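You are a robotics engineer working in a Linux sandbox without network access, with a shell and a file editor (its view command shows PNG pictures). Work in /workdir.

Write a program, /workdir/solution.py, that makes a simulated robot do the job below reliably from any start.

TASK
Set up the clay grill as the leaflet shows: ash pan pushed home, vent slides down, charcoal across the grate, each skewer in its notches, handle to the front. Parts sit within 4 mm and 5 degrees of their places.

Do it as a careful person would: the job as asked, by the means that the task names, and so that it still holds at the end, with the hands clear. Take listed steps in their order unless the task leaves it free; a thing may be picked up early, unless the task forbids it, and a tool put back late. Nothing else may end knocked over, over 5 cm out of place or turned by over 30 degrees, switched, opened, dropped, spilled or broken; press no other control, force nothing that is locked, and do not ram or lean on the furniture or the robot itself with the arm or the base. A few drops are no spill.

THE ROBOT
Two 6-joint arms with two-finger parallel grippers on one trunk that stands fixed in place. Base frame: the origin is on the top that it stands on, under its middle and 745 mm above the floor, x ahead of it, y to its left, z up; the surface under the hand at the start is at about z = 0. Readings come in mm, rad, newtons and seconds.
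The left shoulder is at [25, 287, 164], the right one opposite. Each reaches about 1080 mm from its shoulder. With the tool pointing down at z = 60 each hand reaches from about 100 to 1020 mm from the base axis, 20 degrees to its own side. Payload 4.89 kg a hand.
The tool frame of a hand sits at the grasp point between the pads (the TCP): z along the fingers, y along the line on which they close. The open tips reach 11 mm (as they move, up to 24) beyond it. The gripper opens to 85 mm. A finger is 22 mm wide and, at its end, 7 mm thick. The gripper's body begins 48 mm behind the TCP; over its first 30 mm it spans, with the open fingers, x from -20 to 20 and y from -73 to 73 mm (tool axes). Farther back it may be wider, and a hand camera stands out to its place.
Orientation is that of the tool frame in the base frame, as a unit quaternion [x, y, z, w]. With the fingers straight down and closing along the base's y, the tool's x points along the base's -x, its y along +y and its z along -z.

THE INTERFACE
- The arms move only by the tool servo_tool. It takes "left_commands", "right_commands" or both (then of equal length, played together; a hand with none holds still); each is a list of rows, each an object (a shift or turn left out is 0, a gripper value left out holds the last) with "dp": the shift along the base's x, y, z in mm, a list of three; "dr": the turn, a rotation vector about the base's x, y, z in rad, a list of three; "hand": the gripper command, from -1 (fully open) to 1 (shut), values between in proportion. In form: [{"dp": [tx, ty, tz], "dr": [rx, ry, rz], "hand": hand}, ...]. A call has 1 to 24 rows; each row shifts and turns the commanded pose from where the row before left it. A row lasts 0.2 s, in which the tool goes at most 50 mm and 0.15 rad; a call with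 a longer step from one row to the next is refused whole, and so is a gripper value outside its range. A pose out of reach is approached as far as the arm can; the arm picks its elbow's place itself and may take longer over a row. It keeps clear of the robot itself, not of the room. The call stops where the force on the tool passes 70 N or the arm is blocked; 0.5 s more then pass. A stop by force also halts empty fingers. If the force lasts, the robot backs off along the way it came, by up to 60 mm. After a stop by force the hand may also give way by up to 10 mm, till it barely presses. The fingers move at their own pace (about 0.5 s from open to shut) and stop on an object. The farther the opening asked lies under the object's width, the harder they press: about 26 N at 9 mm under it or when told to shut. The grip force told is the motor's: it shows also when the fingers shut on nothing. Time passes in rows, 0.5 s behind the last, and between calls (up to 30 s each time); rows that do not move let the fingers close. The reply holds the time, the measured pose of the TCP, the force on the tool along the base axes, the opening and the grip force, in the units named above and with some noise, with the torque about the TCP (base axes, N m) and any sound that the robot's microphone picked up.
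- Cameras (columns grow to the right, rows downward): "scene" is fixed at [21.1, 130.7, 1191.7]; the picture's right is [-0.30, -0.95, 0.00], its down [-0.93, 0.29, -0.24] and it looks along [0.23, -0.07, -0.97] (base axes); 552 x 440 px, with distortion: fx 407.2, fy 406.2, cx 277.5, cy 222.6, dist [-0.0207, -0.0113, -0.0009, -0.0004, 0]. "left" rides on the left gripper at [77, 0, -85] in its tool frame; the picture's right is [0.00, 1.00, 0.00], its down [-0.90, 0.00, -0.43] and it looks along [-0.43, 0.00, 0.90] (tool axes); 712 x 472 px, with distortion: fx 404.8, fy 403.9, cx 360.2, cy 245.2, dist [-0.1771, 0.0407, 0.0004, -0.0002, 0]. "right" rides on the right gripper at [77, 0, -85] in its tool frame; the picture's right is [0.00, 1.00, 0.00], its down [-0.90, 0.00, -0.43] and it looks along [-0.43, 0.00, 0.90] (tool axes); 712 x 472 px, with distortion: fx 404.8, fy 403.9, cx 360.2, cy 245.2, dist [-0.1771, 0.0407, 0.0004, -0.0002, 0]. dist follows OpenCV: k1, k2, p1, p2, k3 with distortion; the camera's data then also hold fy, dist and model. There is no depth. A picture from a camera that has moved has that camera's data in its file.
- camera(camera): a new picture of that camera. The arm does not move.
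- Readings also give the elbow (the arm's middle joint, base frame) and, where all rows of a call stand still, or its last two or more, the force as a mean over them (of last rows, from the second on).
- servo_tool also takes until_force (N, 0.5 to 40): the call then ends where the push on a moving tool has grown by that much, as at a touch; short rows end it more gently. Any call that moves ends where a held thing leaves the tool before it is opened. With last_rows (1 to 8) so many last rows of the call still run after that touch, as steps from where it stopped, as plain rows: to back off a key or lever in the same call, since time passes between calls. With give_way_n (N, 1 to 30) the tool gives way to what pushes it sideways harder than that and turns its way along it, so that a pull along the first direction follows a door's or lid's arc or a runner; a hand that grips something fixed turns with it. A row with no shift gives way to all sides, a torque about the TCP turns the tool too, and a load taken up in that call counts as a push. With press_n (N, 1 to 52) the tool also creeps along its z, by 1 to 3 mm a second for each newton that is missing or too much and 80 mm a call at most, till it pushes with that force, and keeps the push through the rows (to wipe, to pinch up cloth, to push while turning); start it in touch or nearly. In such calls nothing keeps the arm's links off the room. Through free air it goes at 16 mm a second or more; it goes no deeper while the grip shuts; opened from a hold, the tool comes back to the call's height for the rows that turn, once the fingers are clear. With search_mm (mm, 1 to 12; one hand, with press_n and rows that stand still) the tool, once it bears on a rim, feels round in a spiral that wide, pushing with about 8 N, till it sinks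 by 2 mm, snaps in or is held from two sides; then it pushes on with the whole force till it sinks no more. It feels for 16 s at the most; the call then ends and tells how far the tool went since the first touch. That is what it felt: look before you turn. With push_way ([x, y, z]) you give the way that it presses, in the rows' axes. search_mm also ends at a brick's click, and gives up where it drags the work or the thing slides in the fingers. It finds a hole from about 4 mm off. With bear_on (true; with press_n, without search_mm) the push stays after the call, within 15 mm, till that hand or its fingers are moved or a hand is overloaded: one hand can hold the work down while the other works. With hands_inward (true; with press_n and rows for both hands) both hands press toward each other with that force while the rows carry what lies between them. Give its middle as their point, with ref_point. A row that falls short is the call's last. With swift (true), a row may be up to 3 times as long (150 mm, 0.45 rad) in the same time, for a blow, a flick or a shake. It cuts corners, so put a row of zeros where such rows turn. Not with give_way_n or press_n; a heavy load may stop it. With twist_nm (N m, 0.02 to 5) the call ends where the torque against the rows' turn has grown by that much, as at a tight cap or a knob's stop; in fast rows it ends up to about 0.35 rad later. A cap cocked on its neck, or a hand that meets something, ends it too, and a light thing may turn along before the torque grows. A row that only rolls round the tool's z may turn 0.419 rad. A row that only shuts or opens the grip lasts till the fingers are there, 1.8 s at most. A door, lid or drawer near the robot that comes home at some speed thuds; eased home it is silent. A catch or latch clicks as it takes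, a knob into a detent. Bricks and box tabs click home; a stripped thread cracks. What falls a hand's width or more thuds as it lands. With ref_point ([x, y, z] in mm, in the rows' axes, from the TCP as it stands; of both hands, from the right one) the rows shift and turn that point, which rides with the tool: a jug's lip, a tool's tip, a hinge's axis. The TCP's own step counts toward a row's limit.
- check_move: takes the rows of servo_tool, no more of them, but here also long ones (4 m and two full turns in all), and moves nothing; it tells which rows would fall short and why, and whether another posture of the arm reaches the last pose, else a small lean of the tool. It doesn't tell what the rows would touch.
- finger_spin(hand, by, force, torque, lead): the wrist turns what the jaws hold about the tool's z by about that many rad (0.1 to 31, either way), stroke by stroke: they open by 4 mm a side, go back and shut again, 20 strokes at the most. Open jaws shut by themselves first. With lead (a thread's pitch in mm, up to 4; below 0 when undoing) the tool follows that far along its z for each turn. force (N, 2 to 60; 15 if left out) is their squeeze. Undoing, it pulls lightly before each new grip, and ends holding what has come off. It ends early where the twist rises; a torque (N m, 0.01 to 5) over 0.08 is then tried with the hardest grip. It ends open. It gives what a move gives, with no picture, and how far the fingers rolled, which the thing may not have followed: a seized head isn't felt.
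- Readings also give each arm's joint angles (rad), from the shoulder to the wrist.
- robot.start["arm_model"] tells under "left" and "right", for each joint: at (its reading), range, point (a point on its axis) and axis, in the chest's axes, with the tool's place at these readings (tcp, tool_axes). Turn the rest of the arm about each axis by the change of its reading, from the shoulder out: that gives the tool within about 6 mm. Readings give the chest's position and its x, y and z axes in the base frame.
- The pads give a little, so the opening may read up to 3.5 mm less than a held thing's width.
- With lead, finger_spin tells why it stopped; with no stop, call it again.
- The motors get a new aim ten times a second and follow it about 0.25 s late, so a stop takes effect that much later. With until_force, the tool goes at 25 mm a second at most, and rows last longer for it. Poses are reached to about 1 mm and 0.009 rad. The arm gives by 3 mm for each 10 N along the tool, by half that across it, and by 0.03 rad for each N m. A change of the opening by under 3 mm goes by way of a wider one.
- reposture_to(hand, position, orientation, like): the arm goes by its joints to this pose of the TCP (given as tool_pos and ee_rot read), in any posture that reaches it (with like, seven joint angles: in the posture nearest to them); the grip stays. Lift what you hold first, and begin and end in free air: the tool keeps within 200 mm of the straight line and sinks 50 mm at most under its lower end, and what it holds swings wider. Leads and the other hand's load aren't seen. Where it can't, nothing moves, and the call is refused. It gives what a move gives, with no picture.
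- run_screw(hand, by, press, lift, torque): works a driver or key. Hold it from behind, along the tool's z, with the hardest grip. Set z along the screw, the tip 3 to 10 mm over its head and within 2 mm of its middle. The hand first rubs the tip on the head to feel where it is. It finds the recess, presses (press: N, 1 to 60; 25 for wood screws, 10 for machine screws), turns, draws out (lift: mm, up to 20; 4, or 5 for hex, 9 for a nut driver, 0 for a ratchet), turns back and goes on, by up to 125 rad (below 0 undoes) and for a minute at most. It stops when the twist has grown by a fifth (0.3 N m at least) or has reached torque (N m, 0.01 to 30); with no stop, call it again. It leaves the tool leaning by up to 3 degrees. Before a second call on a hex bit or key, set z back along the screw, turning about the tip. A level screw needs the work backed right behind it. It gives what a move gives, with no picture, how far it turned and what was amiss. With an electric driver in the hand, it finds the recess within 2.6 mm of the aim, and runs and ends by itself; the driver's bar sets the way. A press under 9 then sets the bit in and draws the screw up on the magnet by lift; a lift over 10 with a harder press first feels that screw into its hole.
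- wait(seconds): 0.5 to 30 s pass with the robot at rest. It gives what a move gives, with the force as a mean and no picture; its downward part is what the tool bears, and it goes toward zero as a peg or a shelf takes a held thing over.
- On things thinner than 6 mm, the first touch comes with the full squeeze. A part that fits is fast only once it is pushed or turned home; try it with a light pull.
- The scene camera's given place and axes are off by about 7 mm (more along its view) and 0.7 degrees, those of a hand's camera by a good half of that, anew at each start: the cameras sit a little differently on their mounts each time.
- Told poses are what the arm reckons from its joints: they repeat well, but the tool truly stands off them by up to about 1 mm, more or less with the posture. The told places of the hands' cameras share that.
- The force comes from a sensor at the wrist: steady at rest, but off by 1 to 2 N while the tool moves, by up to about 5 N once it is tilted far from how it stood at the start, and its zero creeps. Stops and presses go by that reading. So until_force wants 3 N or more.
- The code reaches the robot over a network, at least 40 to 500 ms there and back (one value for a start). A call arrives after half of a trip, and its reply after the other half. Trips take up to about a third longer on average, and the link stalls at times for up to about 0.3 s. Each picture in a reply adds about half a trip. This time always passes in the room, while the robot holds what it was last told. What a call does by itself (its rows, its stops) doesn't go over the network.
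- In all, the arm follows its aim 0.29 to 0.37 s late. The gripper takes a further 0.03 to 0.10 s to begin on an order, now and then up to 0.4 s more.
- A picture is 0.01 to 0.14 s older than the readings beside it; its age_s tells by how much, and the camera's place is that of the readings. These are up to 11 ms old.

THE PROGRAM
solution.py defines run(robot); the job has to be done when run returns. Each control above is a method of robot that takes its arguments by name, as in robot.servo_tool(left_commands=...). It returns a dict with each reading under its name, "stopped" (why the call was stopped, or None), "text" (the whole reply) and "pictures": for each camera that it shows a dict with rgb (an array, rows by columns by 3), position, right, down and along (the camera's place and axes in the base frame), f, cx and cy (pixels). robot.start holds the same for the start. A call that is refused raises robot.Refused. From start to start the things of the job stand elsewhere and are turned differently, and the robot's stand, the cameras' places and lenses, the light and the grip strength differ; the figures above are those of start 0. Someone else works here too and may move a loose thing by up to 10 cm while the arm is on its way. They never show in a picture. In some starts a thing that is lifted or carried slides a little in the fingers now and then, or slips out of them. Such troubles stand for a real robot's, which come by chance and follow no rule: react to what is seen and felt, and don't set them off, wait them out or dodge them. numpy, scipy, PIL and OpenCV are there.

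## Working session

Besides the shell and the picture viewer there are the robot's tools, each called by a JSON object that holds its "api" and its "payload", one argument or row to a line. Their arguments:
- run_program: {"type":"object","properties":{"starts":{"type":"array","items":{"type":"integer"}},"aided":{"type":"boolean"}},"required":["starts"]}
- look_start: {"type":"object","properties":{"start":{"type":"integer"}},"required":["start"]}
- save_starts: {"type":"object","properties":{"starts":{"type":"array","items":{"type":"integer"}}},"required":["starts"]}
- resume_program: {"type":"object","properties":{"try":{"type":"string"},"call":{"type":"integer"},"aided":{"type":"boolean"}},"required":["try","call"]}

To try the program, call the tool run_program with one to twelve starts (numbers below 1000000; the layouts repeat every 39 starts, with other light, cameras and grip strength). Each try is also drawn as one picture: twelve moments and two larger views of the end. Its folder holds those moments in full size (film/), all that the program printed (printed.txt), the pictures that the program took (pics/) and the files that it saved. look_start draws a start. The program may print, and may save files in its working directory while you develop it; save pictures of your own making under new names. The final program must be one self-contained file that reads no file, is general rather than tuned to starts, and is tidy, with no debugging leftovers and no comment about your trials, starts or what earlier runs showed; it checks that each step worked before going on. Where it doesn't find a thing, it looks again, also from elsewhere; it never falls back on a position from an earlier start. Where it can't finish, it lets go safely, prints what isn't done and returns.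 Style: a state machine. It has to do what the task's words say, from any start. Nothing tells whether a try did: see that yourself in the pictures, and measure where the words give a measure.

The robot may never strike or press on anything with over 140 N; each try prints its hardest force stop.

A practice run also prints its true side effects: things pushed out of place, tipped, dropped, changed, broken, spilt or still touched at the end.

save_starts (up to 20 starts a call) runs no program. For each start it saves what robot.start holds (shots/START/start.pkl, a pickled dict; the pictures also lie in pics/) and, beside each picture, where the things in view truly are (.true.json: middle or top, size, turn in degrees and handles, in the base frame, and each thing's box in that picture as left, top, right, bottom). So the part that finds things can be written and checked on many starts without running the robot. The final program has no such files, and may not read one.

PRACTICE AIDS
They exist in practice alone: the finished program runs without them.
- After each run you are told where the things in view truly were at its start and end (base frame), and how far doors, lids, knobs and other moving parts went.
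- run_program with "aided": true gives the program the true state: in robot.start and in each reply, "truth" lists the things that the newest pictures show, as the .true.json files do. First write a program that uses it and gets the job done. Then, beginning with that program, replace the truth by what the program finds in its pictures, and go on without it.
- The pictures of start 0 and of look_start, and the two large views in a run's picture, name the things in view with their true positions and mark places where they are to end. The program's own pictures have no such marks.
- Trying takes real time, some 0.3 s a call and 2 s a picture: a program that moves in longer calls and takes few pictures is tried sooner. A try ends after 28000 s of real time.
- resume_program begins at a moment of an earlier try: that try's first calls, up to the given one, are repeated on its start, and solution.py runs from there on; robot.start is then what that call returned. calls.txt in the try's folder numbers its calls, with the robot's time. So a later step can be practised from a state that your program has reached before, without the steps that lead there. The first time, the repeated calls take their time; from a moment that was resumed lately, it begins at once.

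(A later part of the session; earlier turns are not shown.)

```bash
cd /workdir && cat dev/src_054/70_job.py
```

```text
# ------------------------------------------------------------------------------ the state machine

PARTS = Counter([FRAME, PAN, GRATE, LOG, LOG, LOG, BAR, BAR, DISH, *SKEWERS, SLIDE, SLIDE])
WHOLE_TABLE = (0, 820), (-880, 680)
SURVEY = [(520, 30), (230, 30), (230, 330), (520, 330)], [(520, -570), (230, -570), (230, -270), (520, -270)]
ALL_ROUND = (0, 0, 420), (-100, 0, 320), (50, 87, 320), (50, -87, 320)
ASLANT = -0.6, 0.6
HELD_FAST = np.array([0.8, 0.5, 0.2, 0.15 * DEG, 0.25 * DEG, 0.4 * DEG])
HELD_SLID = np.array([3.5, 0.8, 3.5, 0.4 * DEG, 4.5 * DEG, 1.0 * DEG])
SLIPS = [turn(Y, tip * DEG) @ shift(z=sink) for tip in (0, -9, 9, -20, 20) for sink in (0, 7)]
JOLTS = [shift(x, y, z) for x, y in ((0, 0), (8, 0), (-8, 0), (0, 8), (0, -8)) for z in (0, 9)]
MISTAKES = [turn(Z, math.pi), shift(20), shift(-20), shift(y=24), shift(y=-24)]
PROBES = (0, 0), (0, 0), (1.3, 0), (-1.3, 0), (0, 1.3), (0, -1.3)
LONGEST_PUSH = 42.0
PATIENCE = 30


def around(point, reach):
    return (point[0] - reach, point[0] + reach), (point[1] - reach, point[1] + reach)


class Job:
    """Each state is a method that does one thing, checks it and returns the next state."""

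    def __init__(self, robot):
        self.robot = robot
        self.shop = Workshop(robot)
        self.planner = Planner(self.shop)
        self.views, self.leads, self.suspects, self.lookouts, self.disproved = [], [], [], [], []
        self.plan, self.tries, self.setbacks, self.pushed = None, 0, 0, 0.0
        self.rejected, self.doubts = Counter(), []
        self.surveyed = self.reviewed = False

    def run(self):
        state = self.survey
        while state:
            try:
                state = state()
            except (Setback, self.robot.Refused) as trouble:
                print("Setback:", trouble)
                self.setbacks += 1
                if self.setbacks > PATIENCE + 3:
                    break
                state = self.recover
        undone = [goal.name for goal in GOALS if goal.name not in self.shop.seated or goal.name in self.doubts]
        print("Not done: " + ", ".join(undone) if undone else "The grill is set up.")

    # ---- getting to know the table

    def survey(self):
        """Pictures the whole table from above, and after a setback from another height."""
        shop, height = self.shop, (480, 560, 520)[self.setbacks % 3]
        self.views = [view for hand, spots in zip(shop.hands, SURVEY) for spot in spots
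                      for view in shop.look_down(hand, *spot, height)]
        if not all(self.views_of(hand) for hand in shop.hands):
            raise Setback("a hand finds no way over the table")
        return self.find_grill

    def views_of(self, hand):
        return [view for view in self.views if view.mount is hand.mount]

    def find_grill(self):
        """Finds the two tall things, so that the hands can come lower."""
        shop = self.shop
        for hand in shop.hands:
            calibrate_by_pads(self.views_of(hand))
        shop.things = []
        area = WHOLE_TABLE
        for shape in (GRILL, LEAFLET):
            found = likely_places(self.views, shape, area, shop.solid(), 1)
            if not found:
                raise Setback(f"the {shape.name} is not to be seen")
            shop.things.append(Placed(shape, found[0][1]))
            x, y = found[0][1][:2, 3]
            area = (x - 150, x + 450), (y - 550, y + 600)
        shop.grill, shop.leaflet = shop.things
        shop.fence()
        return self.calibrate

    def calibrate(self):
        """Learns how each camera sits on its hand, from close views of the grill's rim."""
        shop, views = self.shop, list(self.views)
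        for hand in shop.hands[::-1]:
            top, close = shop.grill.pose[:3, 3] + 115 * Z, []
            for heading, height in ((-1.3, 240), (0, 190), (1.3, 240)):
                way = np.array([math.cos(heading), math.sin(heading), 0])
                poses = [station(top - 40 * way + (height + more) * Z, top + 45 * way, heading) for more in (0, 60)]
                close += shop.look_from(hand, poses)
            if calibrate_by_grill(self.views_of(hand) + close, shop.grill) < 0.7:
                raise Setback("the grill is not where it was seen")
            views += close
        if locate(views, shop.leaflet, shop.grill.solid(), spread_of(4, 1.2)).share < 0.25:
            raise Setback("the leaflet is not where it was seen")
        return self.find_front

    def find_front(self):
        """Tells the grill's front from its back by the seal over the slot."""
        shop, grill = self.shop, self.shop.grill
        if grill.pose[0, 1] < 0:
            grill.pose = grill.pose @ turn(Z, math.pi)
        front = front_shown(self.views, grill.pose)
        for far in (130, 190):
            if front is None:
                views = shop.look_near(moved(grill.pose, SEAL), [260 * Z - far * grill.pose[:3, 1]])
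                front = front_shown(views, grill.pose)
        if front is None:
            raise Setback("the grill's near side is not to be seen")
        if not front:
            grill.pose = grill.pose @ turn(Z, math.pi)
        return self.find_parts

    def missing(self):
        return PARTS - Counter(thing.shape for thing in self.shop.things)

    def search(self, views, area):
        """Adds those of the missing parts to what is known that some views show standing in an area."""
        shop, middle = self.shop, self.shop.grill.pose[1, 3]
        area = np.clip(area, [[0], [middle - 640]], [[850], [middle + 600]])
        for shape, count in self.missing().items() if views else ():
            for thing in find_standing(views, shape, area, shop.solid(), count, shop.ground):
                if all(apart(thing.pose, old.pose)[0] > 12 for old in self.disproved if old.shape is shape):
                    shop.things.append(thing)

    def plan_sweep(self):
        """Lists the spots from above which the cameras see all of the table, ever more closely."""
        middle = self.shop.grill.pose[1, 3]
        self.lookouts = [(hand, x, middle + hand.arm.side * far, height)
                         for height in (480, 400, 330) for hand in self.shop.hands
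                         for far in np.arange(0.3 * height, 560, 0.6 * height)
                         for x in np.arange(220, 700, 0.55 * height)]

    def find_parts(self):
        """Looks for the parts in the survey's views, together and one by one."""
        self.search(self.views, around(self.shop.grill.pose[:2, 3], 700))
        for view in self.views:
            self.search([view], around(view.eye(), 300))
        self.surveyed = True
        self.plan_sweep()
        return self.take_stock

    def take_stock(self):
        """Where a part is missing, looks first where it was lost and then all over the table."""
        self.leads = [lead for lead in self.leads if lead.shape in self.missing()]
        if self.leads:
            return self.inspect
        if self.suspects:
            return self.second_look
        if self.lookouts and set(self.missing()) - {DISH}:
            return self.sweep
        self.shop.fence()
        return self.choose

    def sweep(self):
        for view in self.shop.look_down(*self.lookouts.pop(0)):
            self.search([view], around(view.eye(), 300))
        return self.take_stock

    def lose(self, thing):
        if thing in self.shop.things:
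            self.shop.remove(thing)
        self.leads.append(thing)
        self.plan_sweep()

    def inspect(self):
        """Looks from all round at the place where a part was lost, and at what it may have struck."""
        shop, lead = self.shop, self.leads.pop()
        spot = lead.pose[:3, 3] * (1, 1, 0)
        views, area = shop.look_near(spot, ALL_ROUND), around(spot, 220)
        shop.follow_grill(views, 2)
        self.recheck(views, spot)
        self.search(views, area)
        for shape in self.missing() if views else ():
            shop.things += self.hunt(views, shape, area, lead)
        return self.take_stock

    def hunt(self, views, shape, area, lead):
        """A part that has toppled, lies on others or is stuck on its way in, as a list of one or none."""
        shop = self.shop
        solid, bed = shop.solid(), shop.bed()
        seeds = [pose for level in (0, 64, 118) for _, pose in likely_places(views, shape, area, solid, 3, level, 0.3)]
        seeds += [standing(*lead.pose[:2, 3], yaw_of(lead.pose)), *tumbles(views, shape, area, solid)]
        fallen = [settled(shape, seed, bed) for seed in seeds]
        stuck = [pose for goal in GOALS if goal.shape is shape and goal.name not in shop.seated
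                 for pose in stepwise(entry_poses(goal, shop.base(goal)), 10)]
        found = [*fits_from(views, shape, fallen, solid, shop.room()),
                 *fits_from(views, shape, stuck, solid, shop.room(shop.grill, *shop.all(FRAME)))]
        found.sort(key=lambda pair: pair[0] * (1 if at_rest(pair[1], bed) else 0.6))
        return [thing for _, thing in found[-1:]]

    def recheck(self, views, spot):
        """Measures the loose parts near a spot anew, and the seated ones."""
        shop = self.shop
        for thing in shop.loose(*GRIPS):
            if thing.solid().distance(spot[None])[0] < 150:
                self.measure(views, thing, shop.solid(thing), 2.5)
        self.audit(views, GOALS)

    def audit(self, views, goals):
        """Notes those of some goals whose seated parts seem out of place."""
        for goal in goals:
            if goal.name in self.shop.seated and goal.name not in self.doubts:
                pose, (share, seen), flaw = self.reassess(views, goal)
                if seen > 8 and (flaw if share > 0.6 else not self.shop.covered(goal)):
                    self.suspects.append((goal, pose))

    def reassess(self, views, goal):
        """Where some views show a seated part: its pose, the support for that and what is wrong with it."""
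        thing = self.shop.seated[goal.name]
        copy = Placed(thing.shape, thing.pose)
        fit = self.gauge(views, copy, self.shop.solid(thing))
        return copy.pose, fit, self.flaw(copy, goal, 2.2 if self.shop.covered(goal) else 1.2)

    def second_look(self):
        """Looks closely at a seated part that seemed out of place; it counts as loose if that is borne out."""
        shop, (goal, seemed) = self.shop, self.suspects.pop(0)
        thing = shop.seated.get(goal.name)
        if thing:
            views = shop.look_into(goal, ASLANT)
            shop.follow_grill(views, 2)
            pose, (share, seen), flaw = self.reassess(views, goal)
            if seen > 30 and share < 0.45:
                self.lose(thing)
            elif flaw and share > SURE + 0.1 * shop.covered(goal) and apart(pose, seemed)[0] < 3:
                print("Moved:", flaw)
                thing.pose = pose
                shop.unseat(thing)
        return self.take_stock

    # ---- putting one part in its place

    def choose(self):
        """Plans the next move toward the leaflet's first open step."""
        shop = self.shop
        goal = next((goal for goal in GOALS if goal.name not in shop.seated), None)
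        if goal is None:
            return self.finish if self.reviewed else self.review
        if goal.shape is PAN and self.pushed < LONGEST_PUSH and self.planner.push_needed()[1]:
            return self.make_room
        place = (shop.base(goal) @ goal.place)[:3, 3]
        almost = [thing for thing in shop.loose(goal.shape) if math.dist(thing.pose[:3, 3], place) < 20]
        if almost and not self.flaw(almost[0], goal):
            shop.seated[goal.name] = almost[0]
            return self.choose
        self.plan, self.tries, self.reviewed = None, 0, False
        if not almost or self.rejected[goal.name] <= 3:
            self.plan = almost and self.planner.drag(almost[0], goal) or self.planner.next_move(goal)
        if self.plan:
            return self.approach
        if almost:
            shop.seated[goal.name] = almost[0]
            self.doubts.append(goal.name)
            return self.choose
        print(f"There is no way to bring the {goal.name} to its place." if shop.loose(goal.shape)
              else f"The {goal.name} is not to be seen.")
        return self.finish

    def make_room(self):
        """Pushes the leaflet a little to the side, where it stands in the ash pan's way."""
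        shop, leaflet = self.shop, self.shop.leaflet
        side, far = self.planner.push_needed()
        far = min(far + 4, LONGEST_PUSH - self.pushed)
        self.pushed += far
        edge = moved(leaflet.pose, (side * 210, 0, 130))
        hands = sorted(shop.hands, key=lambda hand: math.dist(hand.arm.base, edge))
        for hand, push in itertools.product(hands, PUSHES[side]):
            start, end = (leaflet.pose @ shift(-side * way) @ push.tool for way in (0, PUSH_GAP + far))
            if Space(hand.arm, shop.room(leaflet), None, [0]).least([start, end]) < 5:
                continue
            if shop.reach(hand, shift(z=80) @ start, [start, end]):
                hand.set_gap(0)
                hand.feel_to([start], 15, "the leaflet's edge")
                hand.follow([end], step=3, until_force=8)
                leaflet.pose = leaflet.pose @ shift(-side * max(0, apart(start, hand.pose)[0] - PUSH_GAP))
                hand.move([start, shift(z=80) @ start], step=15)
                hand.set_gap(FULL_GAP)
                views = shop.look_near(edge, [leaflet.pose[:3, :3] @ (0, far, 300) for far in (-60, -200)])
                locate(views, leaflet, shop.solid(leaflet), spread_of(3, 2))
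                break
        return self.choose

    def measure(self, views, thing, solid, sideways):
        """Fits a loose thing anew. Where the newest view doesn't bear it out, it is lost."""
        tilted = thing.pose[2, 2] < 0.9999
        near, far = (spread_of(way, way * (40 / thing.shape.radius + 0.12), 0.3 + tilted, tilted)
                     for way in (sideways, 4))
        refit(views, thing, solid, near, far, [thing.pose @ mistake for mistake in MISTAKES])
        share, seen = support(views[-1:], thing, solid)
        if seen > 20 and share < 0.55:
            self.disproved.append(thing)
            self.lose(thing)
        return thing in self.shop.things

    def approach(self):
        """Brings the hand before the thing and measures it anew, from afar and from close by."""
        shop, (_, thing, hand, grip, _, poses) = self.shop, self.plan
        hand.set_gap(FULL_GAP)
        if not any(shop.reach(hand, backed(thing.pose @ grip.tool, distance), poses)
                   for distance in (STANDOFF + 0.7 * thing.shape.radius, STANDOFF)):
            raise Setback(f"there is no way to the {thing.shape.name}")
        views = [shop.look(hand)]
        self.confirm(views, 2.5)
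        hand.set_gap(grip.opening)
        hand.move([backed(thing.pose @ grip.tool, 34)])
        self.confirm(views + [shop.look(hand)], 1.25)
        return self.grip if grip.lifts else self.drag

    def confirm(self, views, sideways):
        """Makes sure that the thing to be taken stands as the plan has it."""
        _, thing, _, grip, _, poses = self.plan
        seen = self.measure(views, thing, self.shop.solid(thing), sideways)
        distance, angle = apart(thing.pose @ grip.tool, poses[0])
        if not seen or distance > 10 or angle > 12 * DEG:
            raise Setback(f"the {thing.shape.name} is not where it was seen")

    def grip(self):
        """Takes hold of the thing and lifts it clear."""
        shop, (_, thing, hand, grip, *_) = self.shop, self.plan
        tool = thing.pose @ grip.tool
        lift = lift_off(hand.arm, shop.room(thing), thing, grip)
        if not lift and not shop.in_slot(thing):
            raise Setback(f"the {thing.shape.name} lies under something")
        hand.feel_to([backed(tool, 28), tool], 5, "the " + thing.shape.name)
        if thing.shape in SKEWERS:
            hand.pinch(grip.width)
        else:
            hand.set_gap(0)
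        if not hand.holds() or not fits(hand.gap, grip):
            self.lose(thing)
            raise Setback(f"the fingers read {hand.gap} mm on the {thing.shape.name}")
        hand.load, hand.held_gap = Placed(thing.shape, inverse(hand.aim) @ thing.pose, held=True), hand.gap
        shop.remove(thing)
        if shop.in_slot(thing):
            self.withdraw()
        else:
            hand.move(lift, step=10)
        return self.carry

    def drag(self):
        """Takes the part lightly between the fingertips and slides it to its place."""
        shop, (_, thing, hand, grip, goal, _) = self.shop, self.plan
        tool = thing.pose @ grip.tool
        hand.feel_to([backed(tool, 28), tool], 5, "the " + thing.shape.name)
        hand.set_gap(grip.width - 3)
        hand.follow([entry_poses(goal, shop.base(goal))[-1] @ grip.tool], step=1.5, spin=0.03, until_force=6)
        shop.remove(thing)
        return self.release

    def entry(self):
        """The tool poses that take the held part along its entry."""
        hand, goal = self.plan.hand, self.plan.goal
        return [pose @ inverse(hand.load.pose) for pose in entry_poses(goal, self.shop.base(goal))]

    def withdraw(self):
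        """Takes the held part back along its entry, from where it has got to."""
        hand, entry = self.plan.hand, self.entry()
        way = stepwise(entry, 6)[:-1]
        passed = np.argmin([apart(pose, hand.pose)[0] for pose in way])
        hand.move(way[:max(passed, 1)][::-1], step=12)

    def carry(self):
        if not self.shop.reach(self.plan.hand, self.entry()[0], self.entry()):
            raise Setback(f"there is no way to carry the {self.plan.goal.shape.name}")
        return self.align if self.plan.goal.name else self.seat

    def align(self):
        """Measures the part in the hand and the grill under it, until the part stands true before its entry.

        Of the rim frame the camera sees little but the long sides, which can't show a shift along them.
        """
        shop, (_, thing, hand, grip, goal, _) = self.shop, self.plan
        views, shown = [], (0.1 if thing.shape is FRAME else 1, 1, 1, 1, 1, 1)
        for _ in range(3):
            views.append(shop.look(hand))
            believed = hand.load.pose
            starts = [slip @ believed for slip in SLIPS]
            share = refit(views, hand.load, shop.solid(), HELD_FAST * shown, HELD_SLID * shown, starts).share
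            if share < 0.48 or abs(hand.gap - hand.held_gap) > 1.5:
                hand.load.pose = believed
                raise Setback(f"the {thing.shape.name} is no longer held as it was taken")
            shop.follow_grill(views[-1:], 0.6, hand.load.solid().at(hand.pose))
            held = grip._replace(tool=inverse(hand.load.pose))
            if place_room(hand.arm, shop.room(), MAST, held, goal, shop.base(goal))[0] < -3:
                raise Setback(f"the {thing.shape.name} has slid too far in the fingers")
            distance, angle = apart(hand.aim, self.entry()[0])
            hand.move(self.entry()[:1], step=8, spin=0.05)
            if distance < 2.5 and angle < 2 * DEG:
                break
        return self.seat

    def seat(self):
        """Moves the part along its entry until it meets something, which should be its place.

        The move ends sooner where the fingers' knuckles would shove the grill.
        """
        shop, (_, thing, hand, grip, goal, _) = self.shop, self.plan
        probe = shift(*shop.base(goal)[:3, :2] @ PROBES[self.tries])
        *way, home = [probe @ pose for pose in self.entry()]
        inward = unit(home[:3, 3] - way[-1][:3, 3])
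        near, beyond = (shift(*depth * inward) @ home for depth in (-goal.short - 6, 3.5 if goal.name else 12))
        end = next((pose for pose in straight(beyond, near, 0.5)
                    if shop.grill.solid().gap(moved_balls(pose, bulk_of(hand_balls(grip.width)))) > 1.2), near)
        if not hand.follow([*way, near], step=4, until_force=goal.push):
            hand.follow([end], step=1.5, until_force=goal.push)
        if not hand.holds():
            raise Setback(f"the {thing.shape.name} has left the fingers")
        short = (home[:3, 3] - hand.pose[:3, 3]) @ inward
        if short < goal.short or not goal.name:
            return self.release
        self.tries += 1
        self.withdraw()
        if self.tries == len(PROBES):
            raise Setback(f"the {thing.shape.name} stays {short:.0f} mm short of its place")
        return self.align

    def release(self):
        """Lets go of the part and draws the hand back."""
        shop, (_, thing, hand, grip, goal, _) = self.shop, self.plan
        thing.pose = shop.base(goal) @ goal.place
        hand.load = None
        shop.things.append(thing)
        hand.set_gap(grip.release)
        if goal.nudge:
            hand.move([shift(*goal.nudge * shop.grill.pose[:3, 0]) @ hand.aim], step=1.5)
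        hand.move([backed(hand.aim, 25)], step=8)
        hand.move([backed(hand.aim, STANDOFF - 25)])
        hand.set_gap(FULL_GAP)
        return self.verify if goal.name else self.sight_grill

    def verify(self):
        """Looks from two sides, in doubt from four, whether the part sits in its place; else it counts as loose."""
        shop, (_, thing, hand, _, goal, _) = self.shop, self.plan
        views = [shop.look(hand)]
        for ways in ([0], ASLANT):
            views += shop.look_into(goal, ways)
            grill = shop.follow_grill(views, 3)
            thing.pose = shop.base(goal) @ goal.place
            seen = (grill.seen < 60 or grill.share > 0.5) and self.gauge(views, thing, shop.solid(thing)).share > 0.5
            if seen and not self.flaw(thing, goal):
                self.audit(views, [other for other in GOALS if other.shape is goal.shape is LOG])
                shop.seated[goal.name] = thing
                return self.take_stock
        if not seen:
            self.lose(thing)
            raise Setback(f"the {goal.name} is not seen in its place")
        self.rejected[goal.name] += 1
        raise Setback(self.flaw(thing, goal))

    def gauge(self, views, thing, solid):
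        """Fits a part that should sit where it is believed to, but may stand proud or askew."""
        starts = [jolt @ thing.pose for jolt in JOLTS]
        return refit(views, thing, solid, spread_of(1.2, 1, 0.5, 0.2), spread_of(3, 3, 3, 2), starts)

    def flaw(self, thing, goal, lenience=1.0):
        """How far a part is off its place, in words; None where it sits well. It can't sink into its seat."""
        place = self.shop.base(goal) @ goal.place
        step, spin = min((difference(place, thing.pose @ spin) for spin in thing.shape.turns),
                         key=lambda pair: np.linalg.norm(pair[1]))
        angle = np.linalg.norm(spin) / DEG
        if max(math.hypot(*step[:2]) / 3.2, step[2] / 3.5, -step[2] / 6, angle / 4.5) > lenience:
            return f"the {goal.name} lies {np.linalg.norm(step):.0f} mm and {angle:.0f} degrees off its place"
        return None

    def review(self):
        """Looks over the finished grill once more."""
        shop = self.shop
        spot = shop.grill.pose[:3, 3] + 60 * Z
        views = shop.look_near(spot, ALL_ROUND[1:])
        shop.follow_grill(views, 2)
        self.recheck(views, spot)
        self.doubts = [goal.name for goal in GOALS if goal.name in self.doubts
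                       and self.flaw(Placed(goal.shape, self.reassess(views, goal)[0]), goal)]
        self.reviewed = True
        return self.take_stock

    # ---- after a setback

    def recover(self):
        """Sets down what a hand still holds, or frees the hand and looks again."""
        shop = self.shop
        reply = self.robot.wait(seconds=1)
        for hand in shop.hands:
            hand.read(reply)
            hand.aim = hand.pose
        if self.plan:
            self.planner.shun(self.plan)
            hand = self.plan.hand
            if hand.load and hand.holds():
                plan = self.planner.set_down(self.plan) if self.setbacks < PATIENCE else None
                self.plan, self.tries = plan or self.plan, 0
                return self.carry if plan else self.let_go
        return self.free_hand

    def let_go(self):
        """Lowers what a hand holds until it rests on something."""
        hand = self.plan.hand
        lowest = moved(hand.pose @ hand.load.pose, hand.load.shape.balls[:, :3])[:, 2].min()
        hand.follow([shift(z=-lowest - 3) @ hand.aim], step=4, until_force=4)
        return self.free_hand

    def free_hand(self):
        """Opens the working hand and draws it back from the things."""
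        if self.plan:
            (_, thing, hand, grip, *_), self.plan = self.plan, None
            if hand.load:
                thing.pose, hand.load = hand.pose @ hand.load.pose, None
                self.lose(thing)
            if hand.gap < grip.release:
                hand.set_gap(grip.release)
            if self.shop.space(hand).clearance(backed(hand.aim)) > self.shop.space(hand).clearance(hand.aim):
                hand.follow([backed(hand.aim)], step=15)
            hand.set_gap(FULL_GAP)
        if self.setbacks >= PATIENCE:
            return self.finish
        return self.sight_grill if self.surveyed else self.survey

    def sight_grill(self):
        """Makes sure of the grill's place, for it may have been shifted."""
        shop = self.shop
        views = shop.look_near(shop.grill.pose[:3, 3], [(0, 0, 420)])
        shop.follow_grill(views, 3, far=105)
        return self.take_stock

    def finish(self):
        """Takes both hands out of the way."""
        for hand in self.shop.hands:
            self.shop.retire(hand)
        return None


def run(robot):
    Job(robot).run()
```

```bash
cd /workdir && cp dev/src/62_plan.py dev/62_plan_flip_experiment.txt && cp dev/src_054/62_plan.py dev/src/ && diff -r dev/src dev/src_054 && dev/build.sh && cat dev/src/10_geometry.py dev/src/20_shapes.py
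```

```text
"""Sets up the clay grill as its leaflet shows.

The hand cameras survey the table, and each part is found by fitting its outline to the
pictures. A state machine then takes the leaflet's steps in order. For each part it plans a
grip that clears the room, looks again, grips, measures the part in the hand, seats it by
touch and checks the result. Lengths are in mm, angles in rad and poses are 4 x 4 matrices.
"""
import functools
import itertools
import math
from collections import Counter, namedtuple

import cv2
import numpy as np
from scipy.linalg import block_diag, eigh
from scipy.ndimage import maximum_filter1d, uniform_filter1d
from scipy.optimize import linprog
from scipy.spatial.transform import Rotation

# --------------------------------------------------------------------------------------- geometry

X, Y, Z = np.eye(3)
DEG = math.pi / 180
inverse = np.linalg.inv


def shift(x=0.0, y=0.0, z=0.0):
    pose = np.eye(4)
    pose[:3, 3] = x, y, z
    return pose


def turn(axis, angle):
    pose = np.eye(4)
    pose[:3, :3] = cv2.Rodrigues(np.asarray(axis, float) * angle)[0]
    return pose


def standing(x, y, yaw, z=0.0):
    return shift(x, y, z) @ turn(Z, yaw)


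def nudge(step):
    """The pose for a step of three shifts and a rotation vector."""
    return shift(*step[:3]) @ turn(step[3:6], 1.0)


def moved(pose, points):
    return np.asarray(points, float) @ pose[:3, :3].T + pose[:3, 3]


def yaw_of(pose):
    return math.atan2(pose[1, 0], pose[0, 0])


def wrapped(angle):
    return (angle + math.pi) % (2 * math.pi) - math.pi


def difference(start, end):
    """The shift and the rotation vector that lead from one pose to another, in base axes."""
    spin = Rotation.from_matrix(end[:3, :3] @ start[:3, :3].T).as_rotvec()
    return end[:3, 3] - start[:3, 3], spin


def apart(first, second):
    """The distance and the angle between two poses."""
    return tuple(float(np.linalg.norm(part)) for part in difference(first, second))


def between(start, end, share):
    step, spin = difference(start, end)
    pose = turn(spin, share) @ start
    pose[:3, 3] = start[:3, 3] + share * step
    return pose


def unit(vectors):
    return vectors / np.maximum(np.linalg.norm(vectors, axis=-1, keepdims=True), 1e-9)


def beads(start, end, radius, count):
    """Balls (x, y, z, radius) strung evenly along a line."""
    share = np.linspace(0, 1, count)[:, None]
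    return np.c_[(1 - share) * start + share * end, np.full(count, float(radius))]


def moved_balls(pose, balls):
    return np.c_[moved(pose, balls[:, :3]), balls[:, 3]]


def ball_gap(first, second):
    """The least distance between two sets of balls."""
    a, b = first[:, :3], second[:, :3]
    square = (a * a).sum(1)[:, None] + (b * b).sum(1) - 2 * a @ b.T
    return float((np.sqrt(square.clip(0)) - first[:, 3:] - second[:, 3]).min())


class Solid:
    """A union of boxes, each a pose and three half sizes."""

    def __init__(self, poses=(), halves=()):
        self.poses = np.array(poses, float).reshape(-1, 4, 4)
        self.halves = np.array(halves, float).reshape(-1, 3)

    def __add__(self, other):
        return Solid(np.r_[self.poses, other.poses], np.r_[self.halves, other.halves])

    def at(self, pose):
        return Solid(pose @ self.poses, self.halves)

    def grown(self, margin):
        return Solid(self.poses, self.halves + margin)

    def distances(self, points):
        """From each box to each point; below zero inside."""
        local = (points - self.poses[:, None, :3, 3]) @ self.poses[:, :3, :3]
        over = np.abs(local) - self.halves[:, None]
        return np.sqrt((over.clip(0) ** 2).sum(2)) + over.max(2).clip(None, 0)

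    def distance(self, points):
        return self.distances(points).min(0, initial=np.inf)

    def near(self, balls, reach):
        """Those of the boxes that may be within a reach of a set of balls."""
        low, high = (balls[:, :3] - balls[:, 3:]).min(0), (balls[:, :3] + balls[:, 3:]).max(0)
        extent = (np.abs(self.poses[:, :3, :3]) @ self.halves[:, :, None])[:, :, 0] + reach
        near = ((self.poses[:, :3, 3] + extent > low) & (self.poses[:, :3, 3] - extent < high)).all(1)
        return Solid(self.poses[near], self.halves[near])

    def gap(self, balls, enough=40.0):
        """The least distance to a set of balls, as far as it is under what is enough."""
        return float((self.near(balls, enough).distance(balls[:, :3]) - balls[:, 3]).min(initial=enough))

    def heights(self, points):
        """How high the solid stands at the spot of each point; zero beside it."""
        top = np.zeros(len(points))
        for pose, half in zip(self.poses, self.halves):
            origin = (points * (1, 1, 0) - pose[:3, 3]) @ pose[:3, :3]
            first, second = ((end - origin) / (pose[2, :3] + 1e-9) for end in (-half, half))
            low, high = np.minimum(first, second).max(1), np.maximum(first, second).min(1)
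            top = np.maximum(top, high * (low < high))
        return top

    def crossed(self, eye, points, length=1.0):
        """Which lines from the eye to the points, times a length, pass through a box."""
        rays = (points - eye).T
        hit = np.zeros(len(points), bool)
        for pose, half in zip(self.poses, self.halves):
            origin = (eye - pose[:3, 3]) @ pose[:3, :3]
            scale = 1 / (pose[:3, :3].T @ rays + 1e-9)
            first, second = (-half - origin)[:, None] * scale, (half - origin)[:, None] * scale
            enter = np.minimum(first, second).max(0).clip(0)
            hit |= enter < np.maximum(first, second).min(0).clip(None, length)
        return hit

    def skin(self, spacing):
        """Points all over the outside."""
        points = [np.zeros((0, 3))]
        for pose, half in zip(self.poses, self.halves):
            ticks = [np.linspace(-h, h, math.ceil(2 * h / spacing) + 1) for h in half]
            points.append(moved(pose, list(itertools.product(*ticks))))
        points = np.vstack(points)
        return points[self.distance(points) > -0.1]

    def edges(self):
        """The twelve edges of every box, as pairs of end points."""
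        corners = np.array(list(itertools.product((-1, 1), repeat=3)))
        pairs = [(i, i + bit) for i in range(8) for bit in (1, 2, 4) if not i & bit]
        return [moved(pose, corners[list(pair)] * half)
                for pose, half in zip(self.poses, self.halves) for pair in pairs]


def box(x, y, z):
    """A box from its three ranges; a single number stands for a range about zero."""
    spans = np.array([(-s, s) if np.isscalar(s) else sorted(s) for s in (x, y, z)], float)
    return Solid([shift(*spans.mean(1))], [(spans[:, 1] - spans[:, 0]) / 2])


def union(solids):
    return sum(solids, Solid())


def doubled(solid):
    """A solid together with its copy half a turn about z."""
    return solid + solid.at(turn(Z, math.pi))


def beam(start, end, half_width, half_depth=None, across=X):
    """A box laid along a line."""
    start, end = np.asarray(start, float), np.asarray(end, float)
    along = unit(end - start)
    side = np.cross(along, across)
    side = unit(side if np.linalg.norm(side) > 0.1 else np.cross(along, Y))
    pose = shift(*(start + end) / 2)
    pose[:3, :3] = np.c_[np.cross(side, along), side, along]
    return Solid([pose], [(half_width, half_depth or half_width, np.linalg.norm(end - start) / 2)])


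# ----------------------------------------------------------------------------- the things' shapes

# Ranges of brightness, redness and greenness, as logarithms and against the table's wood.
TINTS = {
    "white": ((0.45, 9), (-0.8, -0.35), (-0.15, 0.1)),
    "paper": ((-0.2, 0.8), (-0.7, -0.3), (-0.15, 0.1)),
    "steel": ((-0.3, 0.8), (-0.8, -0.42), (-0.15, 0.1)),
    "iron": ((-0.7, -0.05), (-0.8, -0.33), (-0.15, 0.1)),
    "black": ((-9, -0.55), (-1.0, -0.22), (-0.2, 0.1)),
    "blue": ((-0.8, 0.5), (-9, -0.85), (-0.2, 0.1)),
    "green": ((-0.3, 9), (-0.6, 0.0), (0.19, 9)),
    "brown": ((-0.7, 0.3), (0.19, 9), (-0.3, 0.0)),
    "red": ((-9, 9), (0.1, 9), (-9, -0.2)),
    "wood": ((-0.55, 0.4), (-0.15, 0.15), (-0.08, 0.08)),
}
TINT_BLUR = np.array([0.2, 0.15, 0.08])


def loop(points):
    return list(zip(points, points[1:] + points[:1]))


def tops(solid):
    """The edges round the top faces of a solid's boxes."""
    return [edge for i, edge in enumerate(solid.edges()) if i % 12 in (3, 4, 7, 10)]


def marks(edges, spacing, weight=1.0, radius=0.0, outline_only=False):
    """Rows of point, direction, length stood for, weight, signed radius and the outline flag."""
    rows = []
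    for start, end in np.array(edges, float).reshape(-1, 2, 3):
        length = np.linalg.norm(end - start)
        count = max(1, round(length / spacing) - 1)
        rows += [[*(start + (end - start) * (i + 1) / (count + 1)), *unit(end - start),
                  length / (count + 1), weight, radius, outline_only] for i in range(count)]
    return np.array(rows).reshape(-1, 10)


def rod_marks(start, end, radius, spacing):
    return np.vstack([marks([(start, end)], spacing, radius=side * radius) for side in (-1, 1)])


def ball_marks(centre, radius):
    return np.array([[*centre, math.sin(a), math.cos(a), 0, 3, 1, side * radius, False]
                     for a in np.linspace(-1, 1, 9) for side in (-1, 1)])


class Shape:
    """A kind of thing: its bulk, the edges that pictures show of it and its look from above.

    The look is a height, the size of a chart's cell and a list of patches: tint, weight, boxes.
    A thing with a height of its own has its origin on its axis, about which it can roll.
    """

    def __init__(self, name, solid, look, creases=(), outline=1.0, spacing=4.0, extra=(),
                 height=0.0, symmetry=1):
        self.name, self.solid, self.look, self.height = name, solid, look, height
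        self.turns = [turn(Z, 2 * math.pi * i / symmetry) for i in range(symmetry)]
        self.rolls = [turn(Y, i * math.pi / 3) for i in range(6 if height else 1)]
        rows = [marks(creases, spacing), *extra]
        if outline:
            rows.append(marks(solid.edges(), spacing, outline, outline_only=True))
        self.marks = np.vstack(rows)
        self.core = solid.grown(-0.4)
        self.balls = np.pad(solid.skin(11.0), ((0, 0), (0, 1)))
        self.radius = np.linalg.norm(self.balls[:, :2], axis=1).max()

    def skin(self):
        """Like the balls, but so dense that a skewer's stick can't pass between them."""
        return np.pad(self.solid.skin(4.0), ((0, 0), (0, 1)))

    def edges_seen(self, eye):
        """The rows of the marks that an eye sees, with round things brought to their outline."""
        rows = self.marks.copy()
        aside = unit(np.cross(rows[:, 3:6], rows[:, :3] - eye))
        rows[:, :3] += rows[:, 8:9] * aside
        keep = (rows[:, 8] != 0) | ~self.core.crossed(eye, rows[:, :3])
        unsure = keep & (rows[:, 9] > 0)
        left, right = (self.solid.crossed(eye, rows[unsure, :3] + side * aside[unsure], 9.0)
                       for side in (-0.3, 0.3))
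        keep[unsure] = left != right
        return rows[keep]


def ring(outer_x, outer_y, inner_x, inner_y, z):
    return doubled(box(outer_x, (inner_y, outer_y), z) + box((inner_x, outer_x), inner_y, z))


def make_grill():
    walls = ring(125, 67.5, 107, 49.5, (12, 115))
    inside = box(107, 49.5, (12, 26)) + doubled(box((77, 107), 49.5, (26, 58)))
    rails = doubled(union(box((125, 133), y, (26.5, top)) for y, top in ((20, 30), ((20, 30), 70), ((-30, -20), 70))))
    rim = marks(tops(box(125, 67.5, (0, 115))), 4, outline_only=True)
    look = 115, 4, [("white", 0.7, ring(125, 67.5, 107, 49.5, 1)), ("black", 0.3, box(100, 42, 1))]
    return Shape("grill", walls + inside + rails, look, tops(box(106.6, 49.3, (0, 114))), outline=0,
                 extra=[rim], symmetry=2)


def make_leaflet():
    foot, top, back = (0, -96.5, 0), (0, 96.5, 265), (0, 96.5, 0)
    solid = beam(foot, top, 210, 1) + beam(foot, back, 210, 1) + beam(top, back, 210, 1)
    corners, beside = (box(x, (-96.5, -60), 1) + box(-x, (-96.5, -60), 1)
                       for x in np.array([(170, 210), (220, 250)]))
    look = 12, 5, [("paper", 1.0, box(210, 96.5, 1)), ("paper", 0.2, box(210, (-96.5, -70), 1)),
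                   ("paper", 0.3, corners), ("wood", 0.15, box(210, (-118, -104), 1)), ("wood", 0.15, beside)]
    sheet = loop([(-210, -96.5, 1.5), (210, -96.5, 1.5), (210, 94.5, 264), (-210, 94.5, 264)])
    borders = [((x, -96.5, 1.5), (x, 94.5, 264)) for x in (-199, 199)]
    return Shape("leaflet", solid, look, sheet + borders, outline=0, spacing=6)


def make_dish():
    solid = box(80, 90, (0, 5)) + ring(82.5, 92.5, 77, 87, (0, 11))
    sides = [edge for sign in (-1, 1) for edge in (((82.5 * sign, -78, 10), (82.5 * sign, 78, 10)),
                                                  ((-68, 92.5 * sign, 10), (68, 92.5 * sign, 10)))]
    return Shape("dish", solid, (8, 4, [("blue", 1, box(80, 90, 1))]), sides, outline=0, symmetry=2)


def make_pan():
    tray, front = box(75, (-43, 72), (0, 16)), box(80, (-45.8, -42.8), (0, 30))
    tab = box(3.8, (-71.7, -45.8), (5, 27))
    walls = [box((72, 75), (-43, 72), (0, 16)), box((-75, -72), (-43, 72), (0, 16)),
             box(75, (69, 72), (0, 16)), box(75, (-43, 72), (0, 3))]
    rim = [edge for x, y in ((75, 72), (72, 69))
           for edge in loop([(-x, -43, 16), (-x, y, 16), (x, y, 16), (x, -43, 16)])[:3]]
    look = 16, 3, [("steel", 0.85, tray), ("black", 0.15, tab)]
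    return Shape("ash pan", union(walls) + front + tab, look, rim + tops(front), outline=0.4, spacing=3)


def make_slide():
    plate, tab = box((-15, -12), 25, (0, 44)), box((-12, 15), 5, (0, 33))
    look = 36, 1.5, [("steel", 1, tab + box((-15.5, -11.5), 25, 1))]
    return Shape("vent slide", plate + tab, look, tops(plate + tab), outline=0.35, spacing=2)


def make_grate():
    plate, ribs = box(105, 48, (0, 6)), doubled(box((31, 35), 25, (6, 22)))
    slots = union(box((x - 2.6, x + 2.6), 33.5, (0, 6)) for x in (-88, -66, -44, -16, 0, 16, 44, 66, 88))
    return Shape("grate", plate + ribs, (6, 3, [("iron", 1, plate)]), tops(slots), symmetry=2)


def make_log():
    solid = union(box(10.3, 42, 17.8).at(turn(Y, i * math.pi / 3)) for i in range(3))
    ends = [[(20.6 * math.cos(a), y, 20.6 * math.sin(a)) for a in np.arange(6) * math.pi / 3]
            for y in (-41.5, 41.5)]
    edges = marks([*loop(ends[0]), *loop(ends[1]), *zip(*ends)], 3, outline_only=True)
    look = 20, 3, [("black", 1, box(20, 42, 1))]
    return Shape("log", solid, look, outline=0, extra=[edges], height=17.8, symmetry=2)


def make_frame():
    plate = ring(129, 71.5, 107, 49.5, (12, 16))
    skirt = ring(129, 71.5, 126.5, 69, (0, 12))
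    pockets = union(box((108, 127), (y - 9.6, y + 9.6), (16, 25)) for y in (-55, 55))
    look = 12, 3, [("black", 1, plate)]
    return Shape("rim frame", plate + skirt + doubled(pockets), look, symmetry=2)


def make_bar():
    ticks = -123, -72.7, -59.3, -6.7, 6.7, 59.3, 72.7, 123
    teeth = union(box(ticks[i:i + 2], 6, (9, 16)) for i in range(0, 8, 2))
    look = 16, 2, [("steel", 1, box(123, 6, 1))]
    return Shape("notched bar", box(123, 6, (0, 9)) + teeth, look, tops(teeth), outline=0.3,
                 spacing=2.5, symmetry=2)


def make_skewer(name, tint, radius, beaded):
    food = box(radius, 39, radius)
    rows = [rod_marks((0, -105, 0), (0, -41, 0), 2, 3), rod_marks((0, 41, 0), (0, 64, 0), 2, 3),
            marks([((-2, -105, 0), (2, -105, 0))], 1)]
    if beaded:
        rows += [ball_marks((0, y, 0), radius) for y in (-26, 0, 26)]
        plan = union(box(*sizes, 1).at(shift(y=y)) for y in (-26, 0, 26) for sizes in ((12, 6), (7, 12)))
    else:
        rows += [marks([((-6, side * y, z), (6, side * y, z))], 2, radius=side * bend)
                 for side in (-1, 1) for y, z, bend in ((36.5, 8, 2.5), (13, 10, 0))]
        rows.append(rod_marks((0, -39, 0), (0, 39, 0), radius, 3))
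        plan = food
    solid = food.grown([-1, 0, -1]) + box(2, (-105, 72), 2)
    return Shape(name + " skewer", solid, (radius + 4, 2, [(tint, 1, plan)]), outline=0, extra=rows,
                 height=radius)


GRILL, LEAFLET, DISH, PAN, SLIDE = make_grill(), make_leaflet(), make_dish(), make_pan(), make_slide()
GRATE, LOG, FRAME, BAR = make_grate(), make_log(), make_frame(), make_bar()
DUMPLING = make_skewer("dumpling", "white", 13, True)
LEEK = make_skewer("leek", "green", 11, False)
MEATBALL = make_skewer("meatball", "brown", 13, True)
SKEWERS = DUMPLING, LEEK, MEATBALL
STEEL_LUMP = Shape("steel lump", box(13, 13, (0, 26)), (15, 3, [("steel", 1, box(13, 13, 1))]), symmetry=4)
SEAL = np.array([41, -67.5, 79])
```

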